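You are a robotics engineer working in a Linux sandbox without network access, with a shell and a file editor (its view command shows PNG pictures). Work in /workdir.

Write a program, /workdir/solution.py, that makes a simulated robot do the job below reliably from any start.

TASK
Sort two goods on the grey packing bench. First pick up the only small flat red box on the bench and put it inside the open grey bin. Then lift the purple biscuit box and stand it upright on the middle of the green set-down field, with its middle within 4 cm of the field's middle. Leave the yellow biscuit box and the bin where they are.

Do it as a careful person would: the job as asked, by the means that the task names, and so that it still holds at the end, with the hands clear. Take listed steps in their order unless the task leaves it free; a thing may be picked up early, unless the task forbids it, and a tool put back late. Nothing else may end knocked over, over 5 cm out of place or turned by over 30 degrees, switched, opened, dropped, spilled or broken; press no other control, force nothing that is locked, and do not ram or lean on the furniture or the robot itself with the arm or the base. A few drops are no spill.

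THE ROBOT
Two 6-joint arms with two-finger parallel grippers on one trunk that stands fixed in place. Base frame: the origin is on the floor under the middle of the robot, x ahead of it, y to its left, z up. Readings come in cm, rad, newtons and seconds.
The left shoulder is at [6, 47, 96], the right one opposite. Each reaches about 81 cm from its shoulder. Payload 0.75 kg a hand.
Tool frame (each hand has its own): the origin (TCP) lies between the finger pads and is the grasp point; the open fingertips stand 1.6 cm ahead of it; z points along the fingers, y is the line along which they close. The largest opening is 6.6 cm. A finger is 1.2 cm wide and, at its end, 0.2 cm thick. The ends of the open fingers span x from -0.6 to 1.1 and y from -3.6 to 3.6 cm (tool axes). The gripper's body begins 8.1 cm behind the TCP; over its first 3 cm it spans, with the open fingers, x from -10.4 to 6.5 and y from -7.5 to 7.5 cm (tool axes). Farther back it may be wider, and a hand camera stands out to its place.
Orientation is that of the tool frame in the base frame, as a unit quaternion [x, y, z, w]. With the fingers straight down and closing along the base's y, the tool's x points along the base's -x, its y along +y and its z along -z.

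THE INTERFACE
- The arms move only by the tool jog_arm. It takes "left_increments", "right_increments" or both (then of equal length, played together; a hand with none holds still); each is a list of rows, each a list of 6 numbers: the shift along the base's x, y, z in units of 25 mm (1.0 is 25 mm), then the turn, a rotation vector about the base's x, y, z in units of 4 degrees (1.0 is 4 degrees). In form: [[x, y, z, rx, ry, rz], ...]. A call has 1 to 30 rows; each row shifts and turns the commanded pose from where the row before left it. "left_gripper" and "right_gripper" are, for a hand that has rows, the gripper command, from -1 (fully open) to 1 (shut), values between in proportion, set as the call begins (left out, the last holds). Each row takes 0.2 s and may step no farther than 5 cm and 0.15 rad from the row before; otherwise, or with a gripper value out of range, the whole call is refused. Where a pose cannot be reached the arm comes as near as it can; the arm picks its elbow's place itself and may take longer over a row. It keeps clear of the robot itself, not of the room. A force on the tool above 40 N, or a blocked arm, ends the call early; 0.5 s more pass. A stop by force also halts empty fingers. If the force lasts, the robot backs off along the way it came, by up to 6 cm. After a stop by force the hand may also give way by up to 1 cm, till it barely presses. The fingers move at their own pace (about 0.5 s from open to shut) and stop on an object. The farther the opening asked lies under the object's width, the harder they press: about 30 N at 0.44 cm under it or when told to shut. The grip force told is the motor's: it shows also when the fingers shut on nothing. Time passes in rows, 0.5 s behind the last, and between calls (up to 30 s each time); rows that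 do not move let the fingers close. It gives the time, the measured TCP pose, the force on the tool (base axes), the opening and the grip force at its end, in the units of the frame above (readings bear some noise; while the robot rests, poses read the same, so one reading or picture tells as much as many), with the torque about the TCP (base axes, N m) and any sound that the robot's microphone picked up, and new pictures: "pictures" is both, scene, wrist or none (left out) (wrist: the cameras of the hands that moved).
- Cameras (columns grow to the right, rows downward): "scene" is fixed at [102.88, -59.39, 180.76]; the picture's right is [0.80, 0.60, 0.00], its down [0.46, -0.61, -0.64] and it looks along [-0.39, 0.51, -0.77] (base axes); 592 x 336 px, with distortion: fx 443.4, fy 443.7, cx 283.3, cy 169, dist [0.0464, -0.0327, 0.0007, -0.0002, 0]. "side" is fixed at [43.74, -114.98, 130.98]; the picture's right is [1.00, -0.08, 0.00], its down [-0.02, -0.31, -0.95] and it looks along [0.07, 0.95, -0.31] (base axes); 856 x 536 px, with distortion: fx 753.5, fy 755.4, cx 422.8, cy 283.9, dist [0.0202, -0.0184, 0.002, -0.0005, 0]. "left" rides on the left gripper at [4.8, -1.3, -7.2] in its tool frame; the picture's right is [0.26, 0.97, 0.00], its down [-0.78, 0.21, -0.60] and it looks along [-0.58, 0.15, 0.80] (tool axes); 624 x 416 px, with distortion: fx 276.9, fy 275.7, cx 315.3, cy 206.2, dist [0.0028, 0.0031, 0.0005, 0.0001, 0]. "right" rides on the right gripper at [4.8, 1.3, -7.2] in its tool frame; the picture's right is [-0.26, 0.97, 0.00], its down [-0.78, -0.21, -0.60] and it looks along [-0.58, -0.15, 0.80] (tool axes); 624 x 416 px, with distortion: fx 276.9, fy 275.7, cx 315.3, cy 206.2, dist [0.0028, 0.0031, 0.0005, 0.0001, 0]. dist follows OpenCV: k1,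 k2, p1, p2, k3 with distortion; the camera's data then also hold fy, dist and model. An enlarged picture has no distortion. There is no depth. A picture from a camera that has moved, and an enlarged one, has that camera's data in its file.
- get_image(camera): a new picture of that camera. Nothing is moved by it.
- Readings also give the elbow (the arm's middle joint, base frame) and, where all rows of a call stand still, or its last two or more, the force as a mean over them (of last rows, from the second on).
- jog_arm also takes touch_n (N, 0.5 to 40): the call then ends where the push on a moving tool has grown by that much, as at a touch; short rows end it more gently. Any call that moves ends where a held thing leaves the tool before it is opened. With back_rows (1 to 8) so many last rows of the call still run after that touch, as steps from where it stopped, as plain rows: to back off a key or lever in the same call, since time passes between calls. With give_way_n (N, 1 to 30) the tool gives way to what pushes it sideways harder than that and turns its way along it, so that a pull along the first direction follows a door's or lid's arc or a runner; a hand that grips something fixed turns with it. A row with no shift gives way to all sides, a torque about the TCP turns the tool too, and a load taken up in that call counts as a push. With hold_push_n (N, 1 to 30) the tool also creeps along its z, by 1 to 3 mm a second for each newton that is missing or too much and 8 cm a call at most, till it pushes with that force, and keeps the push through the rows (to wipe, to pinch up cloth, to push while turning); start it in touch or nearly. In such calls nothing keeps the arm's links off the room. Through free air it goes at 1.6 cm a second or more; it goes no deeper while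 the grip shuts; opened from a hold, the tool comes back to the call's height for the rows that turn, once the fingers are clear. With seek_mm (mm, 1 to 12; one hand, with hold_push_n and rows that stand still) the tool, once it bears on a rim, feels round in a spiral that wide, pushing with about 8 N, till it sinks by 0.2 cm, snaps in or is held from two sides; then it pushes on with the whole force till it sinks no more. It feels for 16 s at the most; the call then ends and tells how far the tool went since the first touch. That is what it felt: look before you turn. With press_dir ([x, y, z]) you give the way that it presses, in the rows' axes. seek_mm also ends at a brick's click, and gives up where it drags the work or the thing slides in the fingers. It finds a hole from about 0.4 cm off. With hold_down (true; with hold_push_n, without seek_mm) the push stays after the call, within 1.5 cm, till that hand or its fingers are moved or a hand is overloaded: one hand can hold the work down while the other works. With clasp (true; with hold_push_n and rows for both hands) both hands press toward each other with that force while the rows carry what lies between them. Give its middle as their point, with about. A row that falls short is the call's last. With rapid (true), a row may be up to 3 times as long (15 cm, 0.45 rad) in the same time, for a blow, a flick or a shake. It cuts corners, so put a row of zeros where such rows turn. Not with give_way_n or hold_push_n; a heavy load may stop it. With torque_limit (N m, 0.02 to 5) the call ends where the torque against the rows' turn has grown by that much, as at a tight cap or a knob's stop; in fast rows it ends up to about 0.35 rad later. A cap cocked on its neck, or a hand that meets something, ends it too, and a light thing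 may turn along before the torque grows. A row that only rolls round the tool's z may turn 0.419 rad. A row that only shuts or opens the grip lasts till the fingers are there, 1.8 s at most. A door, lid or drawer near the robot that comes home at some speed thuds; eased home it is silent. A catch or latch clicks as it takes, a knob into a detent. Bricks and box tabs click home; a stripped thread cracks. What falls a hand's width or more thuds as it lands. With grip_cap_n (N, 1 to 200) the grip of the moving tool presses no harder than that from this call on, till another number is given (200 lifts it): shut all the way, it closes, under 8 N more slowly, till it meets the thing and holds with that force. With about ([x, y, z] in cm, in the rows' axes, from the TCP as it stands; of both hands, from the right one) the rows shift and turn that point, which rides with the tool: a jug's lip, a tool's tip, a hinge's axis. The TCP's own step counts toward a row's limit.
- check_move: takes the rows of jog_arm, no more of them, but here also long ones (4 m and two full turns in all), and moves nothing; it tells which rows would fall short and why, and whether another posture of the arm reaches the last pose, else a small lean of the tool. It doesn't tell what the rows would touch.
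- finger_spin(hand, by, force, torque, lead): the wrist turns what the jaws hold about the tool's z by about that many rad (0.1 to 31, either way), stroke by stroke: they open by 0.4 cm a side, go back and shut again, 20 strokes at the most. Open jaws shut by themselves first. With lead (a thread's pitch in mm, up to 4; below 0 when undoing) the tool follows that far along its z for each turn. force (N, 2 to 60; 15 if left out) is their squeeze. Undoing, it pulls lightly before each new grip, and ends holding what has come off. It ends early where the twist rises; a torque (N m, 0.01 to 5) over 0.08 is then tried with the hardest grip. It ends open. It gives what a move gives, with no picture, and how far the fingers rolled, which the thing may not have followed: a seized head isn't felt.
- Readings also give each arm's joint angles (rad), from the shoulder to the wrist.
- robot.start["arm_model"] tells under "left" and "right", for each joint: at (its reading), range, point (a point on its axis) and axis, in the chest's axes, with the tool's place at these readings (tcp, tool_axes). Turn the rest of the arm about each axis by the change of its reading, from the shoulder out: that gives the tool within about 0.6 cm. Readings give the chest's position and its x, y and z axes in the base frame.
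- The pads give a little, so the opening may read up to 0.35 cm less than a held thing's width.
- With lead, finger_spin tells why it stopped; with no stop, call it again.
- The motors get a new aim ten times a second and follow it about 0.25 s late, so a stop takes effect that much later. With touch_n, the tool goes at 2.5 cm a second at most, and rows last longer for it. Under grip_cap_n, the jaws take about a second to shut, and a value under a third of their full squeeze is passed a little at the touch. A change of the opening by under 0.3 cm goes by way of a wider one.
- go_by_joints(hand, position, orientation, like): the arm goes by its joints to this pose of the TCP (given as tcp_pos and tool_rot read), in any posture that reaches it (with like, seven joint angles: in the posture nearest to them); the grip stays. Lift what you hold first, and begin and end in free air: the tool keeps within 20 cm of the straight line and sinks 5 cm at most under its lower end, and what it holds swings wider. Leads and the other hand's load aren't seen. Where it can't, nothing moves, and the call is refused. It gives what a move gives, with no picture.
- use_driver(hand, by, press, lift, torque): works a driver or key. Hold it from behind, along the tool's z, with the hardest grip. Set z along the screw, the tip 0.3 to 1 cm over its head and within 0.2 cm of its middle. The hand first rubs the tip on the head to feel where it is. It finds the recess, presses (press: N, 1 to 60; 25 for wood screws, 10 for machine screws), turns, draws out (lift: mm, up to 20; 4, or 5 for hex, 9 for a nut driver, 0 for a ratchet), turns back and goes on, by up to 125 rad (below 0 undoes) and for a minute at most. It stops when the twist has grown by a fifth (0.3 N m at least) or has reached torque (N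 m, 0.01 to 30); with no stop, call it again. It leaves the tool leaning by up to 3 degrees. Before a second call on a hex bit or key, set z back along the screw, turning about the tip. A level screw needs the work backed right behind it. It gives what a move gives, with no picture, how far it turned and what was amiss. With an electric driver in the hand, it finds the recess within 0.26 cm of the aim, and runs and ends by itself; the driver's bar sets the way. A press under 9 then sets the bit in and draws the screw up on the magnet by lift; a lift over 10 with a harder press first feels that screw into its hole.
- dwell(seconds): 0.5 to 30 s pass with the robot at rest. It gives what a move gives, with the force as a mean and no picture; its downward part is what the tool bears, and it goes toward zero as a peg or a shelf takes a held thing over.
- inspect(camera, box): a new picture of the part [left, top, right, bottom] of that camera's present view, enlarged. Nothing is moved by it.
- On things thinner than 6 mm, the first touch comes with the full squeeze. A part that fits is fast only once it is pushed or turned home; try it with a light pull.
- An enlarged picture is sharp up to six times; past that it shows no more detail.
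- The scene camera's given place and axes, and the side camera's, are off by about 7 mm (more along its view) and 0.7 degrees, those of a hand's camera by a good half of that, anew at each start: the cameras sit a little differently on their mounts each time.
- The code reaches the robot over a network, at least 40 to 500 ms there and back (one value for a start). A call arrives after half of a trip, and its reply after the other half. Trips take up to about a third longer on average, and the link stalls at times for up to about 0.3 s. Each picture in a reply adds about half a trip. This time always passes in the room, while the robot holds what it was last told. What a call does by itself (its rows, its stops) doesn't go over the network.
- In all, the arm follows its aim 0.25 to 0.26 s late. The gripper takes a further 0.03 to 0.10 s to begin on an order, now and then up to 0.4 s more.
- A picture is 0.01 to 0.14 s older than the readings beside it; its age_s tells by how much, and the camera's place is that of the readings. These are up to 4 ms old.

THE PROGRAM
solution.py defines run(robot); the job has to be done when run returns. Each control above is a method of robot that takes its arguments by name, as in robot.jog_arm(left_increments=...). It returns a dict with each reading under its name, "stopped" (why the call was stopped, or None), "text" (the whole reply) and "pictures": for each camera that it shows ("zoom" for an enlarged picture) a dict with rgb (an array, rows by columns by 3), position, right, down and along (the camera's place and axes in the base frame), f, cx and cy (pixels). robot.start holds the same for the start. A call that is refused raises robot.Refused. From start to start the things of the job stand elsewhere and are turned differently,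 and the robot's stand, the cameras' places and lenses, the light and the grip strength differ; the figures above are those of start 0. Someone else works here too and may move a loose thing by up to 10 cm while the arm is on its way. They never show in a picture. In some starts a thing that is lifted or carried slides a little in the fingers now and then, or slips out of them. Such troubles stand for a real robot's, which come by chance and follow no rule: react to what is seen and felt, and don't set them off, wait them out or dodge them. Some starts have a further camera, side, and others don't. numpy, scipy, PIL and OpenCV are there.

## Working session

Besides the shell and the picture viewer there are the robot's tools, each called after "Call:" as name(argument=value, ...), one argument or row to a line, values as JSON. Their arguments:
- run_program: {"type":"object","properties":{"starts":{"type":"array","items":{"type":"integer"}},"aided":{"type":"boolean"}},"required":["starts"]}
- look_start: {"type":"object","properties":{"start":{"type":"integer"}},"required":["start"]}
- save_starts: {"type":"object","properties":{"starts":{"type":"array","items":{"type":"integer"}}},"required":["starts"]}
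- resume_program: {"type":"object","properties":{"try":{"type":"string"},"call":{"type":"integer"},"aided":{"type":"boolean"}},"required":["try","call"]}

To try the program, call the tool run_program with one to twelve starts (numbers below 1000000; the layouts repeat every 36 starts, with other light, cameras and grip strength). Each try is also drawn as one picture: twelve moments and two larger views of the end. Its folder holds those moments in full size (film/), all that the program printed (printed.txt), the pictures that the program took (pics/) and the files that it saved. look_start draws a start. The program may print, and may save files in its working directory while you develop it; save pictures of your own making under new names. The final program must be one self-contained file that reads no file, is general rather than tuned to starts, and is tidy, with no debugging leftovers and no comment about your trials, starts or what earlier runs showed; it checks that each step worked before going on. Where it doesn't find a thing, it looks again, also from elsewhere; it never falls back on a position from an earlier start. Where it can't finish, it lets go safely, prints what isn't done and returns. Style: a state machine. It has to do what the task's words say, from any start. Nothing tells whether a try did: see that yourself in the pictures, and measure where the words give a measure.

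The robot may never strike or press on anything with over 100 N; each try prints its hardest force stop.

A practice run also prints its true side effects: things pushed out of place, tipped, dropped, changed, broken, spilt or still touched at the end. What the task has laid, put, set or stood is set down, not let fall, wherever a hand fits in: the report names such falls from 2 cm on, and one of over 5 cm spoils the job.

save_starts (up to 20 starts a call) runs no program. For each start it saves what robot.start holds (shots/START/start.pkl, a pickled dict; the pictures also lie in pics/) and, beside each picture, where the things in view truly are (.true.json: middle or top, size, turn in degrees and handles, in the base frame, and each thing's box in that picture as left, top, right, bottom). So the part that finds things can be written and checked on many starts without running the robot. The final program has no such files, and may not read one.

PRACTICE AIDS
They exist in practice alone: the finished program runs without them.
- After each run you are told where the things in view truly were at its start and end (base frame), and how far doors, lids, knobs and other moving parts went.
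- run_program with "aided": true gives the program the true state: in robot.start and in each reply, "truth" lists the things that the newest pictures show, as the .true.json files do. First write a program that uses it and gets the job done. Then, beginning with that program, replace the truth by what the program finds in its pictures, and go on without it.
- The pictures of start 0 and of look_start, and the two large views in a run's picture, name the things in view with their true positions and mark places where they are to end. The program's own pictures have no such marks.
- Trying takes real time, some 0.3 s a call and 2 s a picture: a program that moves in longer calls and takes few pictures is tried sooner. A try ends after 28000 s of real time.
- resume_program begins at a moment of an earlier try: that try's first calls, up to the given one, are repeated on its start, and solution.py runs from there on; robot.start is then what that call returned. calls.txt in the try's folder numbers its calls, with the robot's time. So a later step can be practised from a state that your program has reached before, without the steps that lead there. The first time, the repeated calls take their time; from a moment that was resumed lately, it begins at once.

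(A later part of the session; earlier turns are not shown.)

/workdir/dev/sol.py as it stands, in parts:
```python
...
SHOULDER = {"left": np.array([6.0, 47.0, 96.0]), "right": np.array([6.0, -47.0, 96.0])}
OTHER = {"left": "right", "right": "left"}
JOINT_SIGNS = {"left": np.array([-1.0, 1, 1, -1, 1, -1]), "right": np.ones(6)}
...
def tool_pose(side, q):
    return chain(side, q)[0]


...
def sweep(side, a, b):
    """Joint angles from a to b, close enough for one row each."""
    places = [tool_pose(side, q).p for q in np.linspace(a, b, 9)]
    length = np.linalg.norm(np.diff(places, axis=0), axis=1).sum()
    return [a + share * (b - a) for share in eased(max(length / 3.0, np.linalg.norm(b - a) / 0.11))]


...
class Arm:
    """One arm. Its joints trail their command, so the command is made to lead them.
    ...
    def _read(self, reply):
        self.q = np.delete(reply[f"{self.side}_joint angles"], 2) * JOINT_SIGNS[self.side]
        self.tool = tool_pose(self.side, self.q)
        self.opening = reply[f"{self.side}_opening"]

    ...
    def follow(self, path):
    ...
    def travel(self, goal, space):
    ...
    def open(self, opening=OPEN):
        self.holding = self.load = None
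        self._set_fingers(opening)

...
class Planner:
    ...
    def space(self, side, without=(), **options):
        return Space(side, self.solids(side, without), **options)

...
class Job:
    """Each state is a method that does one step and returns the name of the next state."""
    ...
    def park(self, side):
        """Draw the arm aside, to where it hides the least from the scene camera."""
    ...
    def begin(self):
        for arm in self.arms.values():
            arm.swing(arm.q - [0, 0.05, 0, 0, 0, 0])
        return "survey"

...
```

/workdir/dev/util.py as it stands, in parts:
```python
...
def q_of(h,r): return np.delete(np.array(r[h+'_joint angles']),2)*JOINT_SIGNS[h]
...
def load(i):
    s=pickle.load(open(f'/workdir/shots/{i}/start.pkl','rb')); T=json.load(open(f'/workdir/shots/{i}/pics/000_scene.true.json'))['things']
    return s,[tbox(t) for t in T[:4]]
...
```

```bash
cd /workdir && cat src/b_vision.py; cat dev/z_dev.py; cat dev/util.py; cat dev/build.sh; ls
```

```text
# -------------------------------------------------------------------------- vision

# Least hue, greatest hue (degrees), least saturation and least chroma (of 255).
COLOURS = {"red": (-18, 25, 0.30, 38), "purple": (255, 335, 0.13, 13),
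           "green": (95, 185, 0.10, 12), "yellow": (36, 60, 0.50, 60)}


def white_balance(picture):
    """Gains that make the light, nearly grey parts of the picture neutral."""
    rgb = np.asarray(picture["rgb"], np.float32)[::3, ::3].reshape(-1, 3)
    gains = np.ones(3, np.float32)
    for greyness in (0.70, 0.82, 0.90):
        even = rgb * gains
        plain = (even.min(1) > greyness * even.max(1)) & (rgb.max(1) > 110) & (rgb.max(1) < 248)
        if plain.sum() > 200:
            gains = np.median(rgb[plain, 1:2] / rgb[plain], axis=0)
    return gains


class View:
    """One picture, freed of distortion and colour cast, with the camera's pose."""

    def __init__(self, picture, gains):
        f, fy = picture["f"], picture.get("fy", picture["f"])
        self.K = np.array([[f, 0, picture["cx"]], [0, fy, picture["cy"]], [0, 0, 1.0]])
        self.gains, self.rgb = gains, np.asarray(picture["rgb"], np.float32) * gains
        self.height, self.width = self.rgb.shape[:2]
        self.blind = np.zeros((self.height, self.width), bool)
        if picture.get("dist") is not None:
            u, v = cv2.initUndistortRectifyMap(self.K, np.asarray(picture["dist"], float), None, self.K,
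                                               (self.width, self.height), cv2.CV_32FC1)
            self.rgb = cv2.remap(self.rgb, u, v, cv2.INTER_LINEAR, borderMode=cv2.BORDER_REPLICATE)
            self.blind = (u < 0) | (v < 0) | (u > self.width - 1) | (v > self.height - 1)
        axes = np.column_stack([picture["right"], picture["down"], picture["along"]])
        self.pose = Pose(picture["position"], Rotation.from_matrix(axes).as_matrix())
        self.solids = []
        self._masks = {}

    def project(self, points):
        own = self.pose.to_own(points)
        return (own / np.maximum(own[..., 2:], 0.1)) @ self.K[:2].T

    def depth(self, points):
        return self.pose.to_own(points)[..., 2]

    def rays(self, pixels):
        """Directions of unit depth through the pixels."""
        pixels = np.atleast_2d(pixels)
        return np.column_stack([pixels, np.ones(len(pixels))]) @ np.linalg.inv(self.K).T @ self.pose.R.T

    def on_level(self, pixels, z):
        rays = self.rays(pixels)
        return self.pose.p + rays * (z - self.pose.p[2]) / np.minimum(rays[:, 2:], -1e-6)

    def sample(self, image, pixels, outside=0):
        u, v = np.moveaxis(np.rint(pixels).astype(int), -1, 0)
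        inside = (u >= 0) & (v >= 0) & (u < self.width) & (v < self.height)
        return np.where(inside, image[np.clip(v, 0, self.height - 1), np.clip(u, 0, self.width - 1)], outside)

    def cover(self, points, pad=0):
        """The pixels within the outline of the points."""
        mask = np.zeros((self.height, self.width), np.uint8)
        hull = cv2.convexHull(np.clip(self.project(points), -1e4, 1e4).astype(np.int32))
        cv2.fillConvexPoly(mask, hull, 1)
        if pad:
            cv2.polylines(mask, [hull], True, 1, 2 * int(pad))
        return mask > 0

    def unseen(self, points, extra=(), pad=0.8):
        """Which points are outside the picture or behind something."""
        hidden = self.sample(self.blind, self.project(points), True) | (self.depth(points) < 1)
        for solid in self.solids:
            hidden |= solid.hides(self.pose.p, points, pad)
        for solid in extra:
            hidden |= solid.hides(self.pose.p, points, 0.1)
        return hidden

    def mask(self, colour):
        if colour not in self._masks:
            smooth = cv2.GaussianBlur(self.rgb, (0, 0), 0.7)
            hue, saturation, value = cv2.split(cv2.cvtColor(smooth, cv2.COLOR_RGB2HSV))
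            low, high, least_saturation, least_chroma = COLOURS[colour]
            mask = (((hue - low) % 360 < high - low) & (saturation > least_saturation)
                    & (saturation * value > least_chroma))
            solid = cv2.morphologyEx(mask.astype(np.uint8), cv2.MORPH_OPEN, np.ones((3, 3), np.uint8))
            _, labels, stats, _ = cv2.connectedComponentsWithStats(mask.astype(np.uint8))
            self._masks[colour] = solid > 0 if colour == "red" else mask & (stats[:, cv2.CC_STAT_AREA] >= 12)[labels]
        return self._masks[colour]

    def patches(self, colour):
        """The size in pixels and the centre of each patch of that colour, the largest first."""
        joined = cv2.morphologyEx(self.mask(colour).astype(np.uint8), cv2.MORPH_CLOSE, np.ones((7, 7), np.uint8))
        _, _, stats, centres = cv2.connectedComponentsWithStats(joined)
        return sorted(zip(stats[1:, cv2.CC_STAT_AREA], centres[1:]), key=lambda patch: -patch[0])

    def blobs(self, colour, z, least_area):
        """Where the patches of that colour lie at the level z, the largest first (area in cm2)."""
        found = []
        for pixels, centre in self.patches(colour):
            place = self.on_level(centre, z)[0]
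            area = pixels * (self.depth(place) / self.K[0, 0]) ** 2
            if area > least_area and (place[:2] > AREA_LOW).all() and (place[:2] < AREA_HIGH).all():
                found.append((area, place))
        return [place for _, place in sorted(found, key=lambda item: -item[0])]


class Outline:
    """Where a box's colour is found to end in a picture, near the box's expected outline.

    A face seen at a glancing angle may be white with glare, so the colour may end anywhere on it.
    """

    def __init__(self, view, box, colour, reach, others):
        self.view = view
        corners = box.corners()
        pixels, eye = view.project(corners).astype(np.float32), box.to_own(view.pose.p)
        self.hull = cv2.convexHull(pixels, returnPoints=False).ravel()
        self.faces = []
        for axis in np.eye(3) * np.sign(eye):
            if unit(eye - axis * box.size / 2) @ axis > 0.4:
                own = np.flatnonzero(Box.SIGNS @ axis > 0)
                self.faces.append(own[cv2.convexHull(pixels[own], returnPoints=False).ravel()])
        self.faces = self.faces or [self.hull]

        run, normal = self._edges(pixels[self.hull])
        counts = np.clip(np.linalg.norm(run, axis=1) / 3, 1, 22).astype(int)
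        points = np.vstack([a + (b - a) * ((np.arange(n) + 0.5) / n)[:, None]
                            for a, b, n in zip(corners[self.hull], corners[np.roll(self.hull, -1)], counts)])
        normal = np.repeat(normal, counts, axis=0)
        starts, depth = view.project(points), view.depth(points)
        inward = reach + 1.5 * np.clip(self._outside(pixels, self.faces, starts), 0, 80)
        steps = np.arange(int(reach), -int(inward.max()) - 1, -1)
        lines = view.sample(view.mask(colour), starts[:, None] + steps[:, None] * normal[:, None], False)
        first = (lines & (steps >= -inward[:, None])).argmax(1)
        ends = starts + (steps[first] + 0.5)[:, None] * normal
        beyond = view.pose.p + view.rays(ends + 2 * normal) * depth[:, None]
        good = (first > 0) & ~view.unseen(beyond, others) & (depth > 1)
        self.ends, self.tested = ends[good], int((good | ~view.unseen(points, others)).sum())

    @staticmethod
    def _edges(loop):
        run = np.roll(loop, -1, 0) - loop
        return run, run[:, ::-1] * [1, -1] / (np.linalg.norm(run, axis=1, keepdims=True) + 1e-9)

    def _outside(self, corners, loops, pixels):
        normals = [self._edges(corners[loop])[1] for loop in loops]
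        return np.min([(pixels @ normal.T - (corners[loop] * normal).sum(1)).max(1)
                       for loop, normal in zip(loops, normals)], axis=0)

    def errors(self, box, inset):
        """By how many pixels each end lies outside the box's outline or, below 0, inside it."""
        corners = self.view.project(box.corners())
        return (np.maximum(self._outside(corners, [self.hull], self.ends) + inset, 0)
                + np.minimum(self._outside(corners, self.faces, self.ends) + inset, 0))


class Fit:
    """Boxes fitted to the outlines of their colours in one picture.

    The boxes move as one within `spread` (three shifts, three turns, in base axes), and each
    but the first also slides and turns on its support within `own_spread`. The colour ends
    a little inside the worn edges; that inset is fitted too.
    """

    def __init__(self, view, boxes, colours, spread, own_spread=(1.5, 1.5, 0.15), search=3.0):
        self.view, self.start, self.colours = view, boxes, colours
        self.pixel = max(view.depth(boxes[0].p), 5.0) / view.K[0, 0]
        self.sigma = np.concatenate([spread] + [own_spread] * (len(boxes) - 1) + [[0.8]]) + 1e-6
        self.x = np.zeros(len(self.sigma))
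        for share in (1.0, 1.0, 0.7, 0.45, 0.3, 0.2, 0.12, 0.08):
            reach = max(share * search / self.pixel, 4.0)
            outlines = self._trace(reach)
            for _ in range(2):
                self._improve(outlines, max(reach / 4, 1.5))
        self.boxes = self._placed(self.x)
        self.box = self.boxes[0]
        self._judge()

    def _placed(self, x):
        turn, pivot = rot(x[3:6]), self.start[0].p
        group = Pose(pivot + x[:3] - turn @ pivot, turn)
        own = np.concatenate([np.zeros(3), x[6:-1]]).reshape(-1, 3)
        return [group @ box.at(box.p + [dx, dy, 0], rot_z(yaw) @ box.R)
                for box, (dx, dy, yaw) in zip(self.start, own)]

    def _trace(self, reach):
        boxes = self._placed(self.x)
        return [Outline(self.view, box, colour, reach, [b for b in boxes if b is not box])
                for box, colour in zip(boxes, self.colours)]

    def _errors(self, x, outlines):
        return [outline.errors(box, x[-1] + 0.05 / self.pixel) for box, outline in zip(self._placed(x), outlines)]

    def _improve(self, outlines, scale):
        errors, *nudged = (np.concatenate(self._errors(self.x + step, outlines))
                           for step in [0, *np.diag(self.sigma) * 1e-3])
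        slopes = (np.column_stack(nudged) - errors[:, None]) * 1e3
        weights = 1 / (1 + (errors / scale) ** 2) / (3 * scale) ** 2
        normal = slopes.T @ (slopes * weights[:, None]) + np.eye(len(self.x))
        self.x = self.x - self.sigma * np.linalg.solve(normal, slopes.T @ (errors * weights) + self.x / self.sigma)

    def _judge(self):
        """`match`: the share of each visible outline that is there; `hits`: how much that is."""
        tolerance = max(1.8, 0.16 / self.pixel)
        outlines = self._trace(3 * tolerance)
        self.hits = [int((np.abs(errors) < tolerance).sum()) for errors in self._errors(self.x, outlines)]
        self.match = [hits / max(outline.tested, 1) for hits, outline in zip(self.hits, outlines)]
        self.score = np.dot(self.match, np.sqrt(self.hits))

    def sound(self, match=0.6, hits=14):
        return min(self.match) >= match and min(self.hits) >= hits


ON_BENCH = (4.0, 4.0, 0.0, 0.0, 0.0, 0.5)


def find_box(view, colour, size, foot=BENCH_Z, carrying=None):
    """The best fit of a box that stands at that level, with another lying across it if given."""
    fits = []
    for place in view.blobs(colour, foot + size[2] / 2, 15)[:2]:
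        for yaw in np.arange(6) * np.pi / 6:
            boxes, colours = [Box.standing(place, yaw, size, foot)], [colour]
            if carrying:
                boxes.append(Box.standing(place, yaw + np.pi / 2, carrying[1], foot + size[2]))
                colours.append(carrying[0])
            fits.append(Fit(view, boxes, colours, ON_BENCH, search=5.0))
    best = max(fits, key=lambda fit: fit.score, default=None)
    return best if best and best.sound() else None


class TopView:
    """A picture redrawn from above at one level, to search it for a rectangle."""
    CELL = 0.4

    def __init__(self, view, z, extra=(), near=None):
        self.low, high = (AREA_LOW, AREA_HIGH) if near is None else (near[:2] - 30, near[:2] + 30)
        xs, ys = (np.arange(a, b, self.CELL) for a, b in zip(self.low, high))
        points = np.stack([*np.meshgrid(xs, ys), np.full((len(ys), len(xs)), z)], -1)
        self.u, self.v = np.moveaxis(view.project(points).astype(np.float32), -1, 0)
        self.seen = ~view.unseen(points, extra, pad=1.2)
        self.view = view

    def draw(self, image):
        """The picture-sized image on the grid, smoothed first where pixels are finer than cells."""
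        fine = np.median(np.hypot(*np.gradient(self.u))[self.seen]) if self.seen.any() else 1.0
        image = cv2.GaussianBlur(image.astype(np.float32), (0, 0), float(np.clip(0.35 * fine, 0.3, 4)))
        return cv2.remap(image, self.u, self.v, cv2.INTER_LINEAR, borderMode=cv2.BORDER_REPLICATE)

    def mean(self, image, size, offset=(0, 0)):
        """At each cell, the mean of the image over a rectangle of that size and offset."""
        mean = cv2.blur(image, tuple(int(s / self.CELL / 2) * 2 + 1 for s in size), borderType=cv2.BORDER_CONSTANT)
        shift = np.float32([[1, 0, -offset[0] / self.CELL], [0, 1, -offset[1] / self.CELL]])
        return cv2.warpAffine(mean, shift, image.shape[::-1]) if any(offset) else mean

    def search(self, layers, score):
        """The score, place and yaw of the best cell, given the layers turned to each yaw."""
        rows, columns = self.seen.shape
        side = int(np.hypot(rows, columns))

        def best_at(yaw):
            R = rot_z(yaw)[:2, :2]
            back = np.column_stack([R, np.array([columns, rows]) / 2 - R @ [side / 2, side / 2]])
            scores = score(*(cv2.warpAffine(layer.astype(np.float32), back, (side, side),
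                                            flags=cv2.INTER_LINEAR | cv2.WARP_INVERSE_MAP) for layer in layers))
            _, top, _, cell = cv2.minMaxLoc(scores)
            return top, self.low + self.CELL * (back @ [*cell, 1]), yaw

        coarse = sorted(map(best_at, np.radians(np.arange(0, 180, 5))), key=lambda item: -item[0])
        fine = [best_at(yaw + step) for _, _, yaw in coarse[:2] for step in np.radians([-2, -1, 1, 2])]
        return max(coarse + fine, key=lambda item: item[0])


def greyness(top):
    """Log brightness on the grid, relative to the bench, and where it is a neutral light grey."""
    rgb = top.draw(top.view.rgb) + 8
    plain = top.seen & (rgb.min(-1) > 0.72 * rgb.max(-1)) & (rgb.max(-1) > 100)
    rgb = rgb / (np.median(rgb[plain], axis=0) if plain.any() else 180.0)
    light = np.log(rgb.mean(-1))
    return light, (rgb.min(-1) > 0.8 * rgb.max(-1)) & (light > -1.25)


def find_bin(view, extra=(), near=None):
    """The bin, by the two edges of its grey rim and the dark crease round its floor."""
    top, low = (TopView(view, BENCH_Z + height, extra, near) for height in (BIN_SIZE[2], BIN_FLOOR))
    (light, grey), (low_light, low_grey) = greyness(top), greyness(low)
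    outer, inner = BIN_SIZE[:2] / 2 - 0.1, BIN_SIZE[:2] / 2 - BIN_WALL + 0.1

    def score(light, seen, grey, other, low_light, low_grey):
        slopes = [cv2.Sobel(light, cv2.CV_32F, 1 - k, k) / 8 for k in (0, 1)]
        total = 0
        for k, across in enumerate(np.eye(2)):
            strip = (1 - across) * (2 * inner[1 - k] - 1)
            edge = np.where(np.abs(slopes[k]) > 1.5 * np.abs(slopes[1 - k]), np.tanh(slopes[k] / 0.035), 0) * grey
            hollow = top.mean(low_light, 4.4 * across) - top.mean(low_light, 1.2 * across)
            crease = np.tanh(np.maximum(hollow, 0) / 0.04) * low_grey
            for s in (1, -1):
                rim = top.mean(np.abs(edge) * seen + 0.2 * (1 - seen), strip, s * outer[k] * across)
                lip = top.mean(np.maximum(s * edge, -0.5 * s * edge) * seen + 0.2 * (1 - seen), strip,
                               s * inner[k] * across)
                foot = top.mean(crease, strip * 0.9 + 1.2 * across, s * (inner[k] - 0.2) * across)
                total = total + 0.2 * np.sqrt(np.maximum(rim + lip, 0) / 2) + 0.07 * foot
        return total - top.mean(other, BIN_SIZE[:2]) - np.maximum(0.5 - top.mean(seen, BIN_SIZE[:2]), 0)

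    patch = np.ones((3, 3), np.uint8)
    layers = [light, cv2.erode(top.seen.astype(np.uint8), patch), cv2.dilate(grey.astype(np.uint8), patch),
              top.seen & ~grey, low_light, low_grey & low.seen]
    quality, place, yaw = top.search(layers, score)
    return Box.standing(place, yaw, BIN_SIZE), quality


def find_field(view, extra=(), near=None):
    """The field: the rectangle that holds all of the green and none of the bare bench."""
    top = TopView(view, BENCH_Z, extra, near)
    green = cv2.morphologyEx((top.draw(view.mask("green")) > 0.5).astype(np.uint8), cv2.MORPH_CLOSE,
                             np.ones((5, 5), np.uint8)) > 0
    light, grey = greyness(top)
    bare = grey & (light > -0.25) & top.seen & ~green
    quality, place, yaw = top.search([green - 0.6 * bare], lambda layer: top.mean(layer, FIELD_SIZE[:2]))
    return Box.standing(place, yaw, FIELD_SIZE), quality


def red_in_bin(view, tub, extra):
    """How much red (cm2) shows through the bin's opening."""
    rows, columns = np.nonzero(view.mask("red"))
    if not len(rows):
        return 0.0
    rim = view.on_level(np.column_stack([columns, rows]), BENCH_Z + BIN_SIZE[2])
    inside = (np.abs(tub.to_own(rim)[:, :2]) < BIN_SIZE[:2] / 2 - BIN_WALL + 0.5).all(1) & ~view.unseen(rim, extra)
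    return inside.sum() * (view.depth(tub.p) / view.K[0, 0]) ** 2




# ---- development wrapper (not part of the final program)
import pickle as _pk, traceback as _tb, time as _tm
_LOG=[]; _NOW=[0.0]; _PIC=[0]; _FITS=[]
np.set_printoptions(precision=2,suppress=True,linewidth=200)
class _Rec:
    def __init__(s,robot): s._r=robot; s.start=robot.start; s.Refused=robot.Refused; s.n=0
    def __getattr__(s,k):
        def call(**kw):
            try: r=getattr(s._r,k)(**kw)
            except s.Refused as e:
                _LOG.append((k,kw,str(e))); raise
            _LOG.append((k,kw,r)); _NOW[0]=r.get('time',_NOW[0])
            if r.get('stopped') or 'out of reach' in r['text']: print('   !!',k,r.get('stopped'),r['text'][:300].replace('\n',' '))
            return r
        return call
def _wrap(cls,name,after,before=None):
    f=getattr(cls,name)
    def g(self,*a,**k):
        if before: before(self,*a,**k)
        r=f(self,*a,**k)
        if after: after(self,r,*a,**k)
        return r
    setattr(cls,name,g)
def _fol(s,r,path):
    rep=_LOG[-1][2]; g=tool_pose(s.side,path[-1])
    print('   #%d %.0f %s n%d at'%(len(_LOG),_NOW[0],s.side[0],len(path)),s.tool.p,'err',s.tool.p-g.p,'dq',np.rint((s.q-path[-1])*1000).astype(int),'way',''.join('-+'[w] for w in s.way),'F',rep[s.side+'_ft_force'],'o',s.opening)
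_wrap(Arm,'follow',_fol)
_wrap(Arm,'_set_fingers',lambda s,r,o,**k:print('   #%d fingers'%len(_LOG),s.side,o,s.opening,_LOG[-1][2][s.side+'_grip_force']))
_wrap(Arm,'swing',lambda s,r,g:print('   swing',s.side,np.rint((s.q-g)*1000).astype(int)))
_wrap(Arm,'feel',lambda s,r,*a,**k:print('  feel',r))
_wrap(Fit,'__init__',lambda s,r,*a,**k:_FITS.append(s))
def _bx(b): return '%s yaw %.0f tilt %.1f'%(b.p,np.degrees(b.yaw),np.degrees(np.arccos(min(1,abs(b.R[2,2])))))
def _refit(s,f,side,names,boxes):
    print('  refit #%d'%len(_LOG),side,names,_bx(f.box),'d',f.box.p-boxes[0].p,'match',np.array(f.match),f.hits,'mount',s.cameras[side].mount.p-s.cameras[side].given.p)
_wrap(Job,'first_fit',_refit); _wrap(Job,'close_fit',_refit)
def _plan(n):
    def after(s,r,*a,**k):
        if sys._getframe(2).f_code.co_name in ('route_red','pinch_red','grip_biscuit','stand_biscuit') and r:
            for p in ([r] if isinstance(r,Plan) else r):
                t=p.box@p.grip; print('  plan',n,p.side,'cost %.1f'%p.cost,'at',t.p,'z',t.R[:,2],'grip',p.grip.p,p.grip.R[:,2],'box',_bx(p.box))
    _wrap(Planner,n,after)
import sys
for _n in ('pinch','lay','hand_over','move_biscuit','stand'): _plan(_n)
_wrap(Job,'compare_load',lambda s,r,*a:print('  compare_load #%d'%len(_LOG),s.source[a[0]],[(round(f.match[0],2),f.hits[0]) for f in _FITS[-5:]]))
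_wrap(Job,'compare_cameras',lambda s,r,*a:print('  compare_cameras #%d'%len(_LOG),np.array(_FITS[-1].match),_FITS[-1].hits))
_wrap(Job,'reframe',lambda s,r,c,d:print('  reframe',c,d,'now',s.drift[c]))
_wrap(Job,'check_hold',lambda s,r:print('  hold #%d'%len(_LOG),'x',_FITS[-1].x[:3],np.degrees(_FITS[-1].x[3:6]),np.array(_FITS[-1].match),_FITS[-1].hits,'o',s.carrier.opening))
for _n in ('find_bin','find_field'):
    def _mk(f,n):
        def g(*a,**k):
            r=f(*a,**k); print('  %s #%d'%(n,len(_LOG)),_bx(r[0]),'q %.2f'%r[1]); return r
        return g
    FINDERS[_n[5:]]=(_mk(globals()[_n],_n),FINDERS[_n[5:]][1])
_wrap(Job,'seek_goods',lambda s,r,n,v:print('  goods #%d'%len(_LOG),n,{k:_bx(b) for k,b in r.items()}))
_STATES=[]
for _n in [n for n in ('survey','pinch_red','route_red','pass_red','lay_red','grip_biscuit','stand_biscuit','recover','give_up') if hasattr(Job,n)]:
    _wrap(Job,_n,None,(lambda n:lambda s,*a:(print('STATE',n,'#%d t=%.0f'%(len(_LOG),_NOW[0])),_STATES.append(n)))(_n))
def run(robot):
    import io,contextlib
    rec=_Rec(robot); buf=io.StringIO()
    with contextlib.redirect_stdout(buf):
        try: Job(rec).run()
        except Exception: _tb.print_exc(file=buf)
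    open('trace.txt','w').write(buf.getvalue())
    _pk.dump((dict(robot.start),_LOG),open('log.pkl','wb'))
    print('\n'.join([l for l in buf.getvalue().splitlines() if not l.startswith((' ','STATE'))][-8:]))
    print(' '.join(n[:2]+n.partition('_')[2][:1] for n in _STATES[:40]),'t=%.0f'%_NOW[0])
import sys,pickle,json,glob,time; sys.path.insert(0,'/workdir/dev')
from sol import *
def q_of(h,r): return np.delete(np.array(r[h+'_joint angles']),2)*JOINT_SIGNS[h]
def pose_of(h,r): return Pose(r[h+'_tcp_pos'],Rotation.from_quat(r[h+'_tool_rot']).as_matrix())
def tbox(t):
    if 'top' in t: return Box.standing(t['top'],np.radians(t['yaw']),FIELD_SIZE)
    if 'bin' in t['name']: return Box.standing(t['centre'],np.radians(t['yaw']+90),BIN_SIZE)
    return Box(t['centre'],rot_z(np.radians(t['yaw'])),t['size'])
def load(i):
    s=pickle.load(open(f'/workdir/shots/{i}/start.pkl','rb')); T=json.load(open(f'/workdir/shots/{i}/pics/000_scene.true.json'))['things']
    return s,[tbox(t) for t in T[:4]]
def draw(im,view,b,col=(0,255,0),S=1):
    u=(view.project(b.corners())+.5)*S-.5
    for i in range(8):
        for j in range(i):
            if bin(i^j).count('1')==1: cv2.line(im,tuple(np.clip(u[i]*16,-1e6,1e6).astype(int)),tuple(np.clip(u[j]*16,-1e6,1e6).astype(int)),col,1,cv2.LINE_AA,4)
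def dyaw(a,b): return (np.degrees(a.yaw-b.yaw)+90)%180-90
def sheet(ims,n,name='/tmp/a.png',size=None):
    size=size or ims[0].shape[1::-1]
    ims=[cv2.resize(i,size,interpolation=cv2.INTER_AREA) for i in ims]; ims+=[ims[0]*0]*(-len(ims)%n)
    cv2.imwrite(name,np.vstack([np.hstack(ims[k:k+n]) for k in range(0,len(ims),n)]))
def view_of(s,cam,r=None,key=None):
    return View((r or s)['pictures'][key or cam],white_balance(s['pictures'][cam]))
def runlog(name):
    d=glob.glob(f'/workdir/runs/{name}*')[0]
    return pickle.load(open(d+'/log.pkl','rb'))
def pic(L,n):
    return list(L[1][n-1][2]['pictures'].items())[0]
def bgr(v): return np.clip(v.rgb[...,::-1],0,255).astype(np.uint8).copy()
def cam_of(L,n): return L[1][n-1][1]['camera']
def raw_view(L,n): return View(pic(L,n)[1],white_balance(L[0]['pictures'][cam_of(L,n)]))
cd /workdir; cat src/*.py > dev/sol.py; cat dev/sol.py dev/z_dev.py > dev/soldev.py
dev
pics
runs
shots
solution.py
src
start0
tab.py
```

```bash
cd /workdir && cat > dev/gj.py <<'E'
from util import *
import os
rows=[]
for d in sorted(glob.glob('/workdir/runs/01[34]_*')):
    if not os.path.exists(d+'/log.pkl'): continue
    S,L=pickle.load(open(d+'/log.pkl','rb'))
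    q={h:q_of(h,S) for h in SHOULDER}
    for n,(k,kw,r) in enumerate(L):
        if k=='go_by_joints':
            h=kw['hand']; t=np.delete(kw['like'],2)*JOINT_SIGNS[h]
            if isinstance(r,str): rows.append((abs(t[4]),d[-14:],n,'REF',q[h].round(2),t.round(2)))
            else: rows.append((abs(t[4]),d[-14:],n,'ok',q[h].round(2),t.round(2),(q_of(h,r)-t).round(2)))
        if isinstance(r,dict) and 'left_joint angles' in r:
            q={h:q_of(h,r) for h in SHOULDER}
rows.sort(key=lambda r:r[0])
for r in rows[:32]: print('%.3f'%r[0],*r[1:])
print([r[0] for r in rows if r[3]=='REF'],len(rows))
E
cd dev && python gj.py
```

```text
0.004 ns/014_start18 24 REF [ 0.98  0.52  1.57 -1.51  0.7   0.29] [ 0.9   0.43  1.46 -1.26 -0.   -0.19]
0.010 ns/014_start18 29 REF [ 0.98  0.52  1.57 -1.51  0.7   0.29] [ 0.89  0.43  1.45 -1.26 -0.01 -0.2 ]
0.020 uns/013_start4 32 ok [-1.23  0.09  2.22 -0.27 -0.85 -1.45] [-0.71 -0.13  2.05 -0.18  0.02 -0.96] [-0.    0.03  0.02  0.05 -0.01 -0.05]
0.023 ns/014_start18 39 REF [ 0.98  0.51  1.56 -1.51  0.7   0.29] [ 0.89  0.43  1.44 -1.26 -0.02 -0.2 ]
0.025 ns/014_start18 50 REF [ 0.97  0.36  1.55 -1.48  0.7   0.27] [ 0.94  0.41  1.58 -1.17 -0.02 -0.3 ]
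0.028 uns/014_start9 38 ok [ 0.85  0.42  1.93 -0.71 -0.92 -1.11] [ 0.46  0.09  1.85 -0.47 -0.03 -0.74] [ 0.    0.04  0.01 -0.   -0.   -0.  ]
0.029 ns/014_start21 9 ok [-0.1  -0.06  1.74  0.1   0.86  0.46] [-0.5   0.33  1.72  0.2  -0.03  0.93] [ 0.    0.01  0.01 -0.03  0.01  0.03]
0.037 ns/014_start18 55 REF [ 0.97  0.36  1.54 -1.48  0.7   0.27] [ 0.88  0.47  1.43 -1.28 -0.04 -0.19]
0.044 uns/013_start9 35 ok [ 0.83  0.43  1.91 -0.77 -0.95 -1.07] [ 0.45  0.09  1.84 -0.51 -0.04 -0.71] [ 0.    0.04  0.02  0.04 -0.01 -0.04]
0.057 uns/014_start0 37 ok [-0.51  0.48  1.53 -2.04  0.63  0.4 ] [-0.42  0.56  1.26 -2.35 -0.06  0.05] [-0.    0.01  0.02  0.04  0.   -0.04]
0.068 ns/014_start18 45 REF [ 0.97  0.36  1.55 -1.48  0.7   0.27] [ 0.95  0.39  1.61 -1.09 -0.07 -0.4 ]
0.075 uns/013_start4 40 ok [-0.18 -0.24  1.88 -0.05  0.92 -0.49] [-0.67 -0.04  2.01 -0.1   0.07 -0.99] [ 0.    0.   -0.   -0.    0.01  0.  ]
0.088 ns/014_start18 60 ok [ 0.97  0.35  1.54 -1.48  0.7   0.27] [ 0.83  0.39  1.65 -1.34  0.09 -0.12] [ 0.    0.   -0.   -0.05  0.01  0.04]
0.088 uns/013_start4 23 ok [-0.17 -0.24  1.88 -0.03  0.93 -0.52] [-0.65 -0.04  2.01 -0.04  0.09 -1.04] [ 0.    0.   -0.    0.03  0.01 -0.03]
0.096 uns/014_start0 69 ok [-0.38  0.58  1.14 -2.6  -0.74 -0.36] [-0.15  0.19  1.34 -1.73  0.1  -0.24] [-0.    0.04  0.    0.01 -0.   -0.01]
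0.100 ns/014_start21 22 ok [-1.02  0.87  1.28  0.18 -0.61  1.44] [-0.73  0.36  1.54  0.25  0.1   1.18] [-0.    0.05  0.    0.   -0.01  0.  ]
0.168 uns/013_start4 58 ok [-1.23  0.47  1.75 -0.34 -0.98 -1.32] [-0.99  0.4   1.54 -0.46 -0.17 -0.9 ] [-0.01  0.05  0.02 -0.02 -0.01  0.02]
0.192 ns/014_start18 34 REF [ 0.98  0.52  1.56 -1.51  0.7   0.29] [ 0.88  0.54  1.43 -1.36 -0.19 -0.17]
0.204 uns/013_start7 9 ok [-0.03 -0.26  1.96 -0.06  0.99  0.4 ] [ 0.24 -0.07  2.17 -0.11  0.2   0.81] [-0.    0.   -0.   -0.01  0.01  0.01]
0.218 uns/013_start9 41 ok [-0.31  0.35  1.93 -1.9   0.91  0.76] [-0.42  0.29  1.71 -2.1   0.22  0.57] [ 0.01  0.05  0.01  0.02  0.01 -0.02]
0.226 ns/014_start17 11 ok [-0.01 -0.25  1.91  0.06  1.    0.37] [-0.31 -0.06  2.06  0.11  0.23  0.76] [ 0.01  0.   -0.   -0.01  0.01  0.01]
0.231 ns/014_start14 54 ok [-0.35  0.27  1.35 -1.85 -0.54  0.04] [-0.13 -0.01  1.49 -1.22  0.23  0.03] [-0.01  0.04 -0.    0.   -0.01 -0.01]
0.241 uns/014_start9 44 ok [-0.36  0.34  1.79 -1.89  0.65  0.61] [-0.49  0.28  1.54 -2.18 -0.24  0.39] [ 0.01  0.05  0.02 -0.01  0.01  0.01]
0.244 ns/014_start16 9 ok [ 0.05 -0.25  1.84  0.24  1.    0.3 ] [-0.19 -0.05  1.94  0.48  0.24  0.58] [ 0.    0.   -0.   -0.    0.01  0.  ]
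0.256 uns/013_start9 9 ok [-0.1  -0.2   1.87 -0.14  1.01 -0.35] [ 0.12  0.04  1.99 -0.27  0.26 -0.7 ] [-0.    0.   -0.   -0.    0.01  0.01]
0.265 uns/014_start9 9 ok [-0.11 -0.2   1.85 -0.16  1.01 -0.34] [ 0.07  0.05  1.95 -0.32  0.26 -0.67] [-0.   -0.   -0.    0.01  0.01 -0.  ]
0.276 uns/013_start8 36 ok [-1.34  0.6   1.45  1.85  0.97 -0.55] [-1.08  0.47  1.37  2.07  0.28 -0.45] [-0.    0.05  0.02  0.01  0.   -0.01]
0.280 ns/014_start16 26 ok [-0.97  0.48  1.8   0.81 -0.98  1.04] [-0.71  0.24  1.84  0.32 -0.28  1.04] [-0.    0.04 -0.   -0.01  0.    0.01]
0.295 ns/014_start18 78 ok [ 0.82  0.44  1.91 -0.8  -0.98 -1.08] [ 0.54  0.18  1.85 -0.6  -0.3  -0.8 ] [ 0.    0.05  0.01  0.01 -0.   -0.02]
0.307 uns/013_start9 78 ok [-0.46  0.15  1.57 -1.83 -0.42  0.04] [-0.2  -0.09  1.63 -1.21  0.31  0.03] [-0.    0.04 -0.   -0.02 -0.01  0.01]
0.308 ns/014_start17 26 ok [-1.08  0.38  2.04  0.01 -1.06  1.54] [-0.94  0.32  1.75  0.17 -0.31  1.18] [-0.    0.05  0.01 -0.01  0.    0.01]
0.309 ns/014_start14 9 ok [-0.04 -0.22  1.88 -0.08  1.04 -0.36] [-0.38 -0.    2.   -0.14  0.31 -0.73] [ 0.    0.   -0.   -0.    0.01  0.01]
[np.float64(0.0037067256854311737), np.float64(0.009723111506056311), np.float64(0.022863897926886364), np.float64(0.024984943223974817), np.float64(0.03694735060262521), np.float64(0.06815046515705314), np.float64(0.19156894096419141), np.float64(0.5140426376062173), np.float64(0.6423026733737861)] 155
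```

```bash
cd /workdir/dev && cat >> gj.py <<'E'
print()
for d in sorted(glob.glob('/workdir/runs/01[34]_*')):
    if not os.path.exists(d+'/log.pkl'): continue
    S,L=pickle.load(open(d+'/log.pkl','rb'))
    q={h:q_of(h,S) for h in SHOULDER}
    for n,(k,kw,r) in enumerate(L):
        if k=='go_by_joints' and isinstance(r,str):
            h=kw['hand']; t=np.delete(kw['like'],2)*JOINT_SIGNS[h]
            print(d[-12:],n,h,q[h].round(2),t.round(2),'tcp',tool_pose(h,q[h]).p.round(0),tool_pose(h,t).p.round(0),'other',tool_pose(OTHER[h],q[OTHER[h]]).p.round(0),r[:200])
        if isinstance(r,dict) and 'left_joint angles' in r:
            q={h:q_of(h,r) for h in SHOULDER}
E
python gj.py | tail -10; grep -n "STATE\|refus\|found no\|plan" ../runs/014_start18/trace.txt | head -50
```

```text
s/013_start4 59 left [-1.    0.46  1.55 -0.48 -0.18 -0.88] [-0.75  0.39  1.34 -0.58  0.64 -0.48] tcp [ 43.  -7. 102.] [ 46.   1. 104.] other [ 28. -54. 113.] it found no way there; nothing moved
/014_start18 24 right [ 0.98  0.52  1.57 -1.51  0.7   0.29] [ 0.9   0.43  1.46 -1.26 -0.   -0.19] tcp [50. -5. 96.] [ 47.   4. 105.] other [ 28.  54. 114.] it found no way there; nothing moved
/014_start18 29 right [ 0.98  0.52  1.57 -1.51  0.7   0.29] [ 0.89  0.43  1.45 -1.26 -0.01 -0.2 ] tcp [50. -5. 96.] [ 47.   4. 105.] other [ 28.  54. 114.] it found no way there; nothing moved
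/014_start18 34 right [ 0.98  0.52  1.56 -1.51  0.7   0.29] [ 0.88  0.54  1.43 -1.36 -0.19 -0.17] tcp [50. -5. 97.] [ 46.   7. 100.] other [ 28.  54. 114.] it found no way there; nothing moved
/014_start18 39 right [ 0.98  0.51  1.56 -1.51  0.7   0.29] [ 0.89  0.43  1.44 -1.26 -0.02 -0.2 ] tcp [50. -5. 97.] [ 47.   4. 106.] other [ 28.  54. 114.] it found no way there; nothing moved
/014_start18 45 right [ 0.97  0.36  1.55 -1.48  0.7   0.27] [ 0.95  0.39  1.61 -1.09 -0.07 -0.4 ] tcp [ 50.  -6. 106.] [ 42.   5. 102.] other [ 28.  54. 114.] it found no way there; nothing moved
/014_start18 50 right [ 0.97  0.36  1.55 -1.48  0.7   0.27] [ 0.94  0.41  1.58 -1.17 -0.02 -0.3 ] tcp [ 50.  -6. 106.] [ 43.   4. 101.] other [ 28.  54. 114.] it found no way there; nothing moved
/014_start18 55 right [ 0.97  0.36  1.54 -1.48  0.7   0.27] [ 0.88  0.47  1.43 -1.28 -0.04 -0.19] tcp [ 50.  -6. 106.] [ 48.   5. 104.] other [ 28.  54. 114.] it found no way there; nothing moved
/014_start18 61 right [ 0.83  0.39  1.65 -1.39  0.09 -0.08] [ 0.69  0.42  1.75 -1.2  -0.51 -0.51] tcp [49. -3. 99.] [45. -2. 97.] other [ 28.  54. 114.] it found no way there; nothing moved
3:STATE survey #2 t=2
9:STATE pinch_red #8 t=10
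10:  plan pinch right cost 4.0 at [ 48.31 -16.1   88.5 ] z [ 0.96 -0.28 -0.  ] grip [ 5.25 -0.    0.  ] [-1.  0.  0.] box [ 53.36 -17.55  88.5 ] yaw 164 tilt 0.0
24:STATE route_red #20 t=46
27:  plan hand_over right cost 0.3 at [ 43.     8.72 106.  ] z [0.17 0.99 0.01] grip [ 5.38 -0.07  0.  ] [-1.   -0.    0.01] box [ 44.  14. 106.] yaw -100 tilt 0.0
28:  plan hand_over left cost 1.6 at [ 44.79  18.48 106.  ] z [-0.17 -0.98  0.  ] grip [-4.55  0.    0.  ] [1. 0. 0.] box [ 44.  14. 106.] yaw -100 tilt 0.0
29:STATE pass_red #22 t=46
31:pass_red: it found no way there; nothing moved
32:STATE recover #25 t=55
33:STATE route_red #27 t=57
36:  plan hand_over right cost 0.2 at [ 43.03   8.75 106.01] z [0.16 0.99 0.01] grip [ 5.34 -0.04  0.01] [-1.   -0.01  0.01] box [ 44.  14. 106.] yaw -100 tilt 0.0
37:  plan hand_over left cost 1.5 at [ 44.79  18.48 106.  ] z [-0.17 -0.98  0.  ] grip [-4.55  0.    0.  ] [1. 0. 0.] box [ 44.  14. 106.] yaw -100 tilt 0.0
38:STATE pass_red #29 t=57
39:pass_red: it found no way there; nothing moved
40:STATE recover #30 t=57
41:STATE route_red #32 t=65
44:  plan hand_over right cost 0.2 at [ 37.9    8.7  100.01] z [-0.19  0.98  0.02] grip [ 5.37 -0.03  0.01] [-1.   -0.02  0.02] box [ 37.  14. 100.] yaw -80 tilt 0.0
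45:  plan hand_over left cost 1.8 at [ 36.21  18.48 100.  ] z [ 0.17 -0.98  0.  ] grip [-4.55  0.    0.  ] [1. 0. 0.] box [ 37.  14. 100.] yaw -80 tilt 0.0
46:STATE pass_red #34 t=65
47:pass_red: it found no way there; nothing moved
48:STATE recover #35 t=65
49:STATE route_red #37 t=72
52:  plan hand_over right cost 0.2 at [ 43.04   8.74 106.02] z [0.15 0.99 0.02] grip [ 5.35 -0.03  0.02] [-1.   -0.03  0.02] box [ 44.  14. 106.] yaw -100 tilt 0.0
53:  plan hand_over left cost 1.8 at [ 44.79  18.48 106.  ] z [-0.17 -0.98  0.  ] grip [-4.55  0.    0.  ] [1. 0. 0.] box [ 44.  14. 106.] yaw -100 tilt 0.0
54:STATE pass_red #39 t=72
55:pass_red: it found no way there; nothing moved
56:STATE recover #40 t=72
57:STATE route_red #42 t=80
60:  plan hand_over right cost 0.2 at [ 36.03   8.75 100.02] z [0.15 0.99 0.02] grip [ 5.34 -0.04  0.02] [-1.   -0.02  0.02] box [ 37.  14. 100.] yaw -100 tilt 0.0
61:  plan hand_over left cost 2.0 at [ 37.79  18.48 100.  ] z [-0.17 -0.98  0.  ] grip [-4.55  0.    0.  ] [1. 0. 0.] box [ 37.  14. 100.] yaw -100 tilt 0.0
62:STATE pass_red #44 t=80
64:pass_red: it found no way there; nothing moved
65:STATE recover #46 t=86
66:STATE route_red #48 t=89
69:  plan hand_over right cost 0.2 at [ 35.91   8.43 106.05] z [0.12 0.99 0.02] grip [ 5.68 -0.1   0.05] [-1.   -0.05  0.02] box [ 37.  14. 106.] yaw -100 tilt 0.0
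70:  plan hand_over left cost 1.9 at [ 37.79  18.48 106.  ] z [-0.17 -0.98  0.  ] grip [-4.55  0.    0.  ] [1. 0. 0.] box [ 37.  14. 106.] yaw -100 tilt 0.0
71:STATE pass_red #50 t=89
72:pass_red: it found no way there; nothing moved
73:STATE recover #51 t=89
74:STATE route_red #53 t=96
77:  plan hand_over right cost 0.2 at [ 42.91   8.44 106.06] z [0.12 0.99 0.02] grip [ 5.66 -0.11  0.06] [-1.   -0.06  0.02] box [ 44.  14. 106.] yaw -100 tilt 0.0
78:  plan hand_over left cost 2.0 at [ 44.79  18.48 106.  ] z [-0.17 -0.98  0.  ] grip [-4.55  0.    0.  ] [1. 0. 0.] box [ 44.  14. 106.] yaw -100 tilt 0.0
79:STATE pass_red #55 t=96
80:pass_red: it found no way there; nothing moved
81:STATE recover #56 t=96
82:STATE route_red #58 t=104
85:  plan hand_over right cost 0.3 at [ 42.93  -5.56 100.06] z [0.11 0.99 0.02] grip [ 5.66 -0.09  0.06] [-1.   -0.06  0.02] box [ 44.   0. 100.] yaw -100 tilt 0.0
86:  plan hand_over left cost 2.1 at [ 44.79   4.48 100.  ] z [-0.17 -0.98  0.  ] grip [-4.55  0.    0.  ] [1. 0. 0.] box [ 44.   0. 100.] yaw -100 tilt 0.0
87:STATE pass_red #60 t=104
88:pass_red: it found no way there; nothing moved
```

```bash
cd /workdir && cat > dev/x_swing.py <<'E'

def run(robot):
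    np.set_printoptions(precision=2,suppress=True,linewidth=200)
    job=Job(robot); job.begin()
    for s in job.arms: job.park(s)
    arm=job.arms['right']
    rng=np.random.default_rng(1)
    cases=[(np.array([0.97,0.36,1.55,-1.48,0.7,0.27]),np.array([0.82,0.34,1.35,-1.01,-0.7,-0.67]))]
    for k in range(5):
        a=np.array([rng.uniform(0,1),rng.uniform(-.1,.2),rng.uniform(1.2,1.6),rng.uniform(-2,2),0.7,rng.uniform(-1,1)])
        cases.append((a,a+[rng.normal(0,.3),rng.normal(0,.1),rng.normal(0,.1),rng.normal(0,.6),-1.4,rng.normal(0,.6)]))
    def go(q):
        pose=tool_pose('right',q)
        try:
            r=robot.go_by_joints(hand='right',position=pose.p.tolist(),orientation=Rotation.from_matrix(pose.R).as_quat().tolist(),like=np.insert(q,2,0).tolist())
        except robot.Refused as e:
            return False
        arm._read(r); arm.aim=q
        return True
    def back(A):
        for t in range(6):
            try:
                arm.travel(A,job.planner.space('right')); 
                if np.abs(arm.q-A).max()<.15: return
            except (robot.Refused,Setback) as e:
                print('  back:',e)
                if go(A): return
                go(arm.q+rng.normal(0,.15,6)*[1,0,0,1,1,1])
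    for A,B in cases:
        print('case',A,B,tool_pose('right',A).p,tool_pose('right',B).p)
        out=[]
        for s in (0.3,0.45,0.5,0.57,0.64,0.72,0.85,1.0):
            back(A)
            T=A+s*(B-A); ok=go(T); out.append('%.2f:%s'%(T[4],'ok' if ok else 'REF'))
        print(' ',*out)
        back(A)
        try: arm.follow(sweep('right',arm.q,B)); print('  rows',arm.q-B)
        except Setback as e: print('  rows',e,arm.q-B)
E
cat dev/sol.py dev/x_swing.py > solution.py
```

```text
(no output)
```

Call:
run_program(
  starts=[18],
)

```text
start 18: the program ran to its end; ended at 248 s after 137 calls; force stops 0; side effects: none; picture: runs/015_start18/film.png
truly, at the start (base frame, cm): small red box middle [53.1, -15.7, 88.5], turned -17.0 degrees; grey order bin middle [51.5, 26.2, 81.2], turned -145.0 degrees; biscuit box middle [53.1, -15.7, 82.0], turned -107.0 degrees; green set-down field top [64.5, -23.0, 76.5], turned -90.0 degrees; front clamp lever middle [68.3, -86.0, 84.1], turned to -25.0 degrees (shut -25.0, open 25.0)
truly, at the end (base frame, cm): small red box middle [53.1, -15.7, 88.5], turned -17.0 degrees; grey order bin middle [51.5, 26.2, 81.2], turned -145.0 degrees; biscuit box middle [53.1, -15.7, 82.0], turned -107.0 degrees; green set-down field top [64.5, -23.0, 76.5], turned -90.0 degrees
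truly, parts that move: front clamp lever turns from -25 (shut) to 25 (open) degrees: -25 at the start, -25 to -25 on the way, -25 at the end; shipping box lid turns from 0 (shut) to 112 (open) degrees: -0 at the start, -0 to -0 on the way, -0 at the end; start button slides from 0 (shut) to 5 (open) mm: -0 at the start, -0 to -0 on the way, -0 at the end; stop button slides from 0 (shut) to 5 (open) mm: -0 at the start, -0 to -0 on the way, -0 at the end; jog button slides from 0 (shut) to 5 (open) mm: -0 at the start, -0 to -0 on the way, -0 at the end; main switch turns from 0 (shut) to 90 (open) degrees: 90 at the start, 90 to 90 on the way, 90 at the end; lane selector turns from -60 (shut) to 60 (open) degrees: -60 at the start, -60 to -60 on the way, -60 at the end; reset button slides from 0 (shut) to 5 (open) mm: -0 at the start, -0 to -0 on the way, -0 at the end
case [ 0.97  0.36  1.55 -1.48  0.7   0.27] [ 0.82  0.34  1.35 -1.01 -0.7  -0.67] [ 49.64  -6.02 105.81] [ 39.92   5.34 123.71]
  0.28:ok 0.07:ok 0.00:ok -0.10:ok -0.20:ok -0.31:ok -0.49:ok -0.70:ok
  rows [-0.   -0.   -0.01 -0.01  0.    0.  ]
case [ 0.51  0.19  1.26  1.79  0.7  -0.38] [ 0.65  0.13  1.32  2.01 -0.7  -0.2 ] [ 48.62  -8.65 133.01] [ 57.31 -22.92 125.07]
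  0.28:ok 0.07:ok 0.00:ok -0.10:ok -0.20:ok -0.31:ok -0.49:ok -0.70:ok
  rows [ 0.   -0.   -0.    0.01 -0.01  0.  ]
case [ 0.75  0.06  1.33  1.15  0.7  -0.39] [ 0.93  0.07  1.3   0.68 -0.7  -0.55] [ 36.81  -1.95 128.44] [ 42.47 -11.46 144.44]
  0.28:ok 0.07:ok 0.00:ok -0.10:ok -0.20:ok -0.31:ok -0.49:ok -0.70:ok
  rows [ 0.    0.   -0.01 -0.    0.   -0.01]
case [ 0.75 -0.02  1.39  1.92  0.7   0.92] [ 0.18 -0.03  1.35  2.05 -0.7   1.05] [ 33.66  -4.68 139.12] [ 57.54 -49.05 131.72]
  0.28:ok 0.07:ok 0.00:ok -0.10:ok -0.20:ok -0.31:ok -0.49:ok -0.70:ok
  rows [-0.01 -0.   -0.    0.01  0.    0.  ]
case [0.12 0.09 1.51 0.45 0.7  0.83] [ 0.31  0.04  1.35  0.55 -0.7   0.9 ] [ 58.5  -35.22 112.56] [ 55.11 -38.12 145.06]
  0.28:ok 0.07:ok 0.00:ok -0.10:ok -0.20:ok -0.31:ok -0.49:ok -0.70:ok
  rows [ 0.   -0.01  0.01  0.    0.01  0.01]
case [0.85 0.08 1.3  1.36 0.7  0.02] [ 0.88  0.08  1.25  1.72 -0.7   0.55] [ 31.57   1.4  131.3 ] [ 49.46 -14.33 134.19]
  0.28:ok 0.07:ok 0.00:ok -0.10:ok -0.20:ok -0.31:ok -0.49:ok -0.70:ok
  rows [ 0.    0.   -0.    0.    0.    0.01]
```

```bash
cd /workdir && sed -n 18,30p runs/014_start18/calls.txt | cut -c1-200; cat > dev/x_swing.py <<'E'

def run(robot):
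    np.set_printoptions(precision=2,suppress=True,linewidth=200)
    class R: pass
    rr=R(); rr.start=robot.dwell(seconds=0.5); rr.jog_arm=robot.jog_arm; rr.go_by_joints=robot.go_by_joints
    arm=Arm(rr,'right')
    print(arm.q,arm.opening)
    def go(q):
        pose=tool_pose('right',q)
        try:
            r=robot.go_by_joints(hand='right',position=pose.p.tolist(),orientation=Rotation.from_matrix(pose.R).as_quat().tolist(),like=np.insert(q,2,0).tolist())
        except robot.Refused as e:
            return False
        arm._read(r); arm.aim=q
        return True
    A=np.array([0.97,0.36,1.55,-1.48,0.7,0.27])
    def back():
        if np.abs(arm.q-A).max()>.1: arm.follow(sweep('right',arm.q,A))
    for name,d in [('q1',[-.3,0,0,0,0,0]),('q2',[0,-.2,0,0,0,0]),('q4',[0,0,0,.4,0,0]),('q6',[0,0,0,0,0,-.5]),('q5 .3',[0,0,0,0,-.4,0]),('q5 0',[0,0,0,0,-.7,0]),('q5 -.4',[0,0,0,0,-1.1,0]),
                   ('ref',np.array([0.88,0.47,1.43,-1.28,-0.04,-0.19])-A),('ref half',(np.array([0.88,0.47,1.43,-1.28,-0.04,-0.19])-A)/2),('ref twice',(np.array([0.88,0.47,1.43,-1.28,-0.04,-0.19])-A)*2),
                   ('ref2',np.array([0.95,0.39,1.61,-1.09,-0.07,-0.4])-A),('ref2 twice',(np.array([0.95,0.39,1.61,-1.09,-0.07,-0.4])-A)*2),('ref up',np.array([0.88,0.2,1.43,-1.28,-0.04,-0.19])-A)]:
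        back(); T=A+np.array(d); print(name,T,tool_pose('right',T).p,go(T),arm.q-T,arm.opening)
E
cat dev/sol.py dev/x_swing.py > solution.py
```

```text
18 42.6 s jog_arm
19 44.2 s jog_arm
20 46.4 s jog_arm
21 46.4 s get_image
22 46.6 s get_image
23 53.5 s jog_arm
24 55.0 s go_by_joints
25 56.1 s dwell
26 57.2 s dwell
27 57.3 s get_image
28 57.6 s get_image
29 64.1 s dwell
30 65.1 s dwell
```

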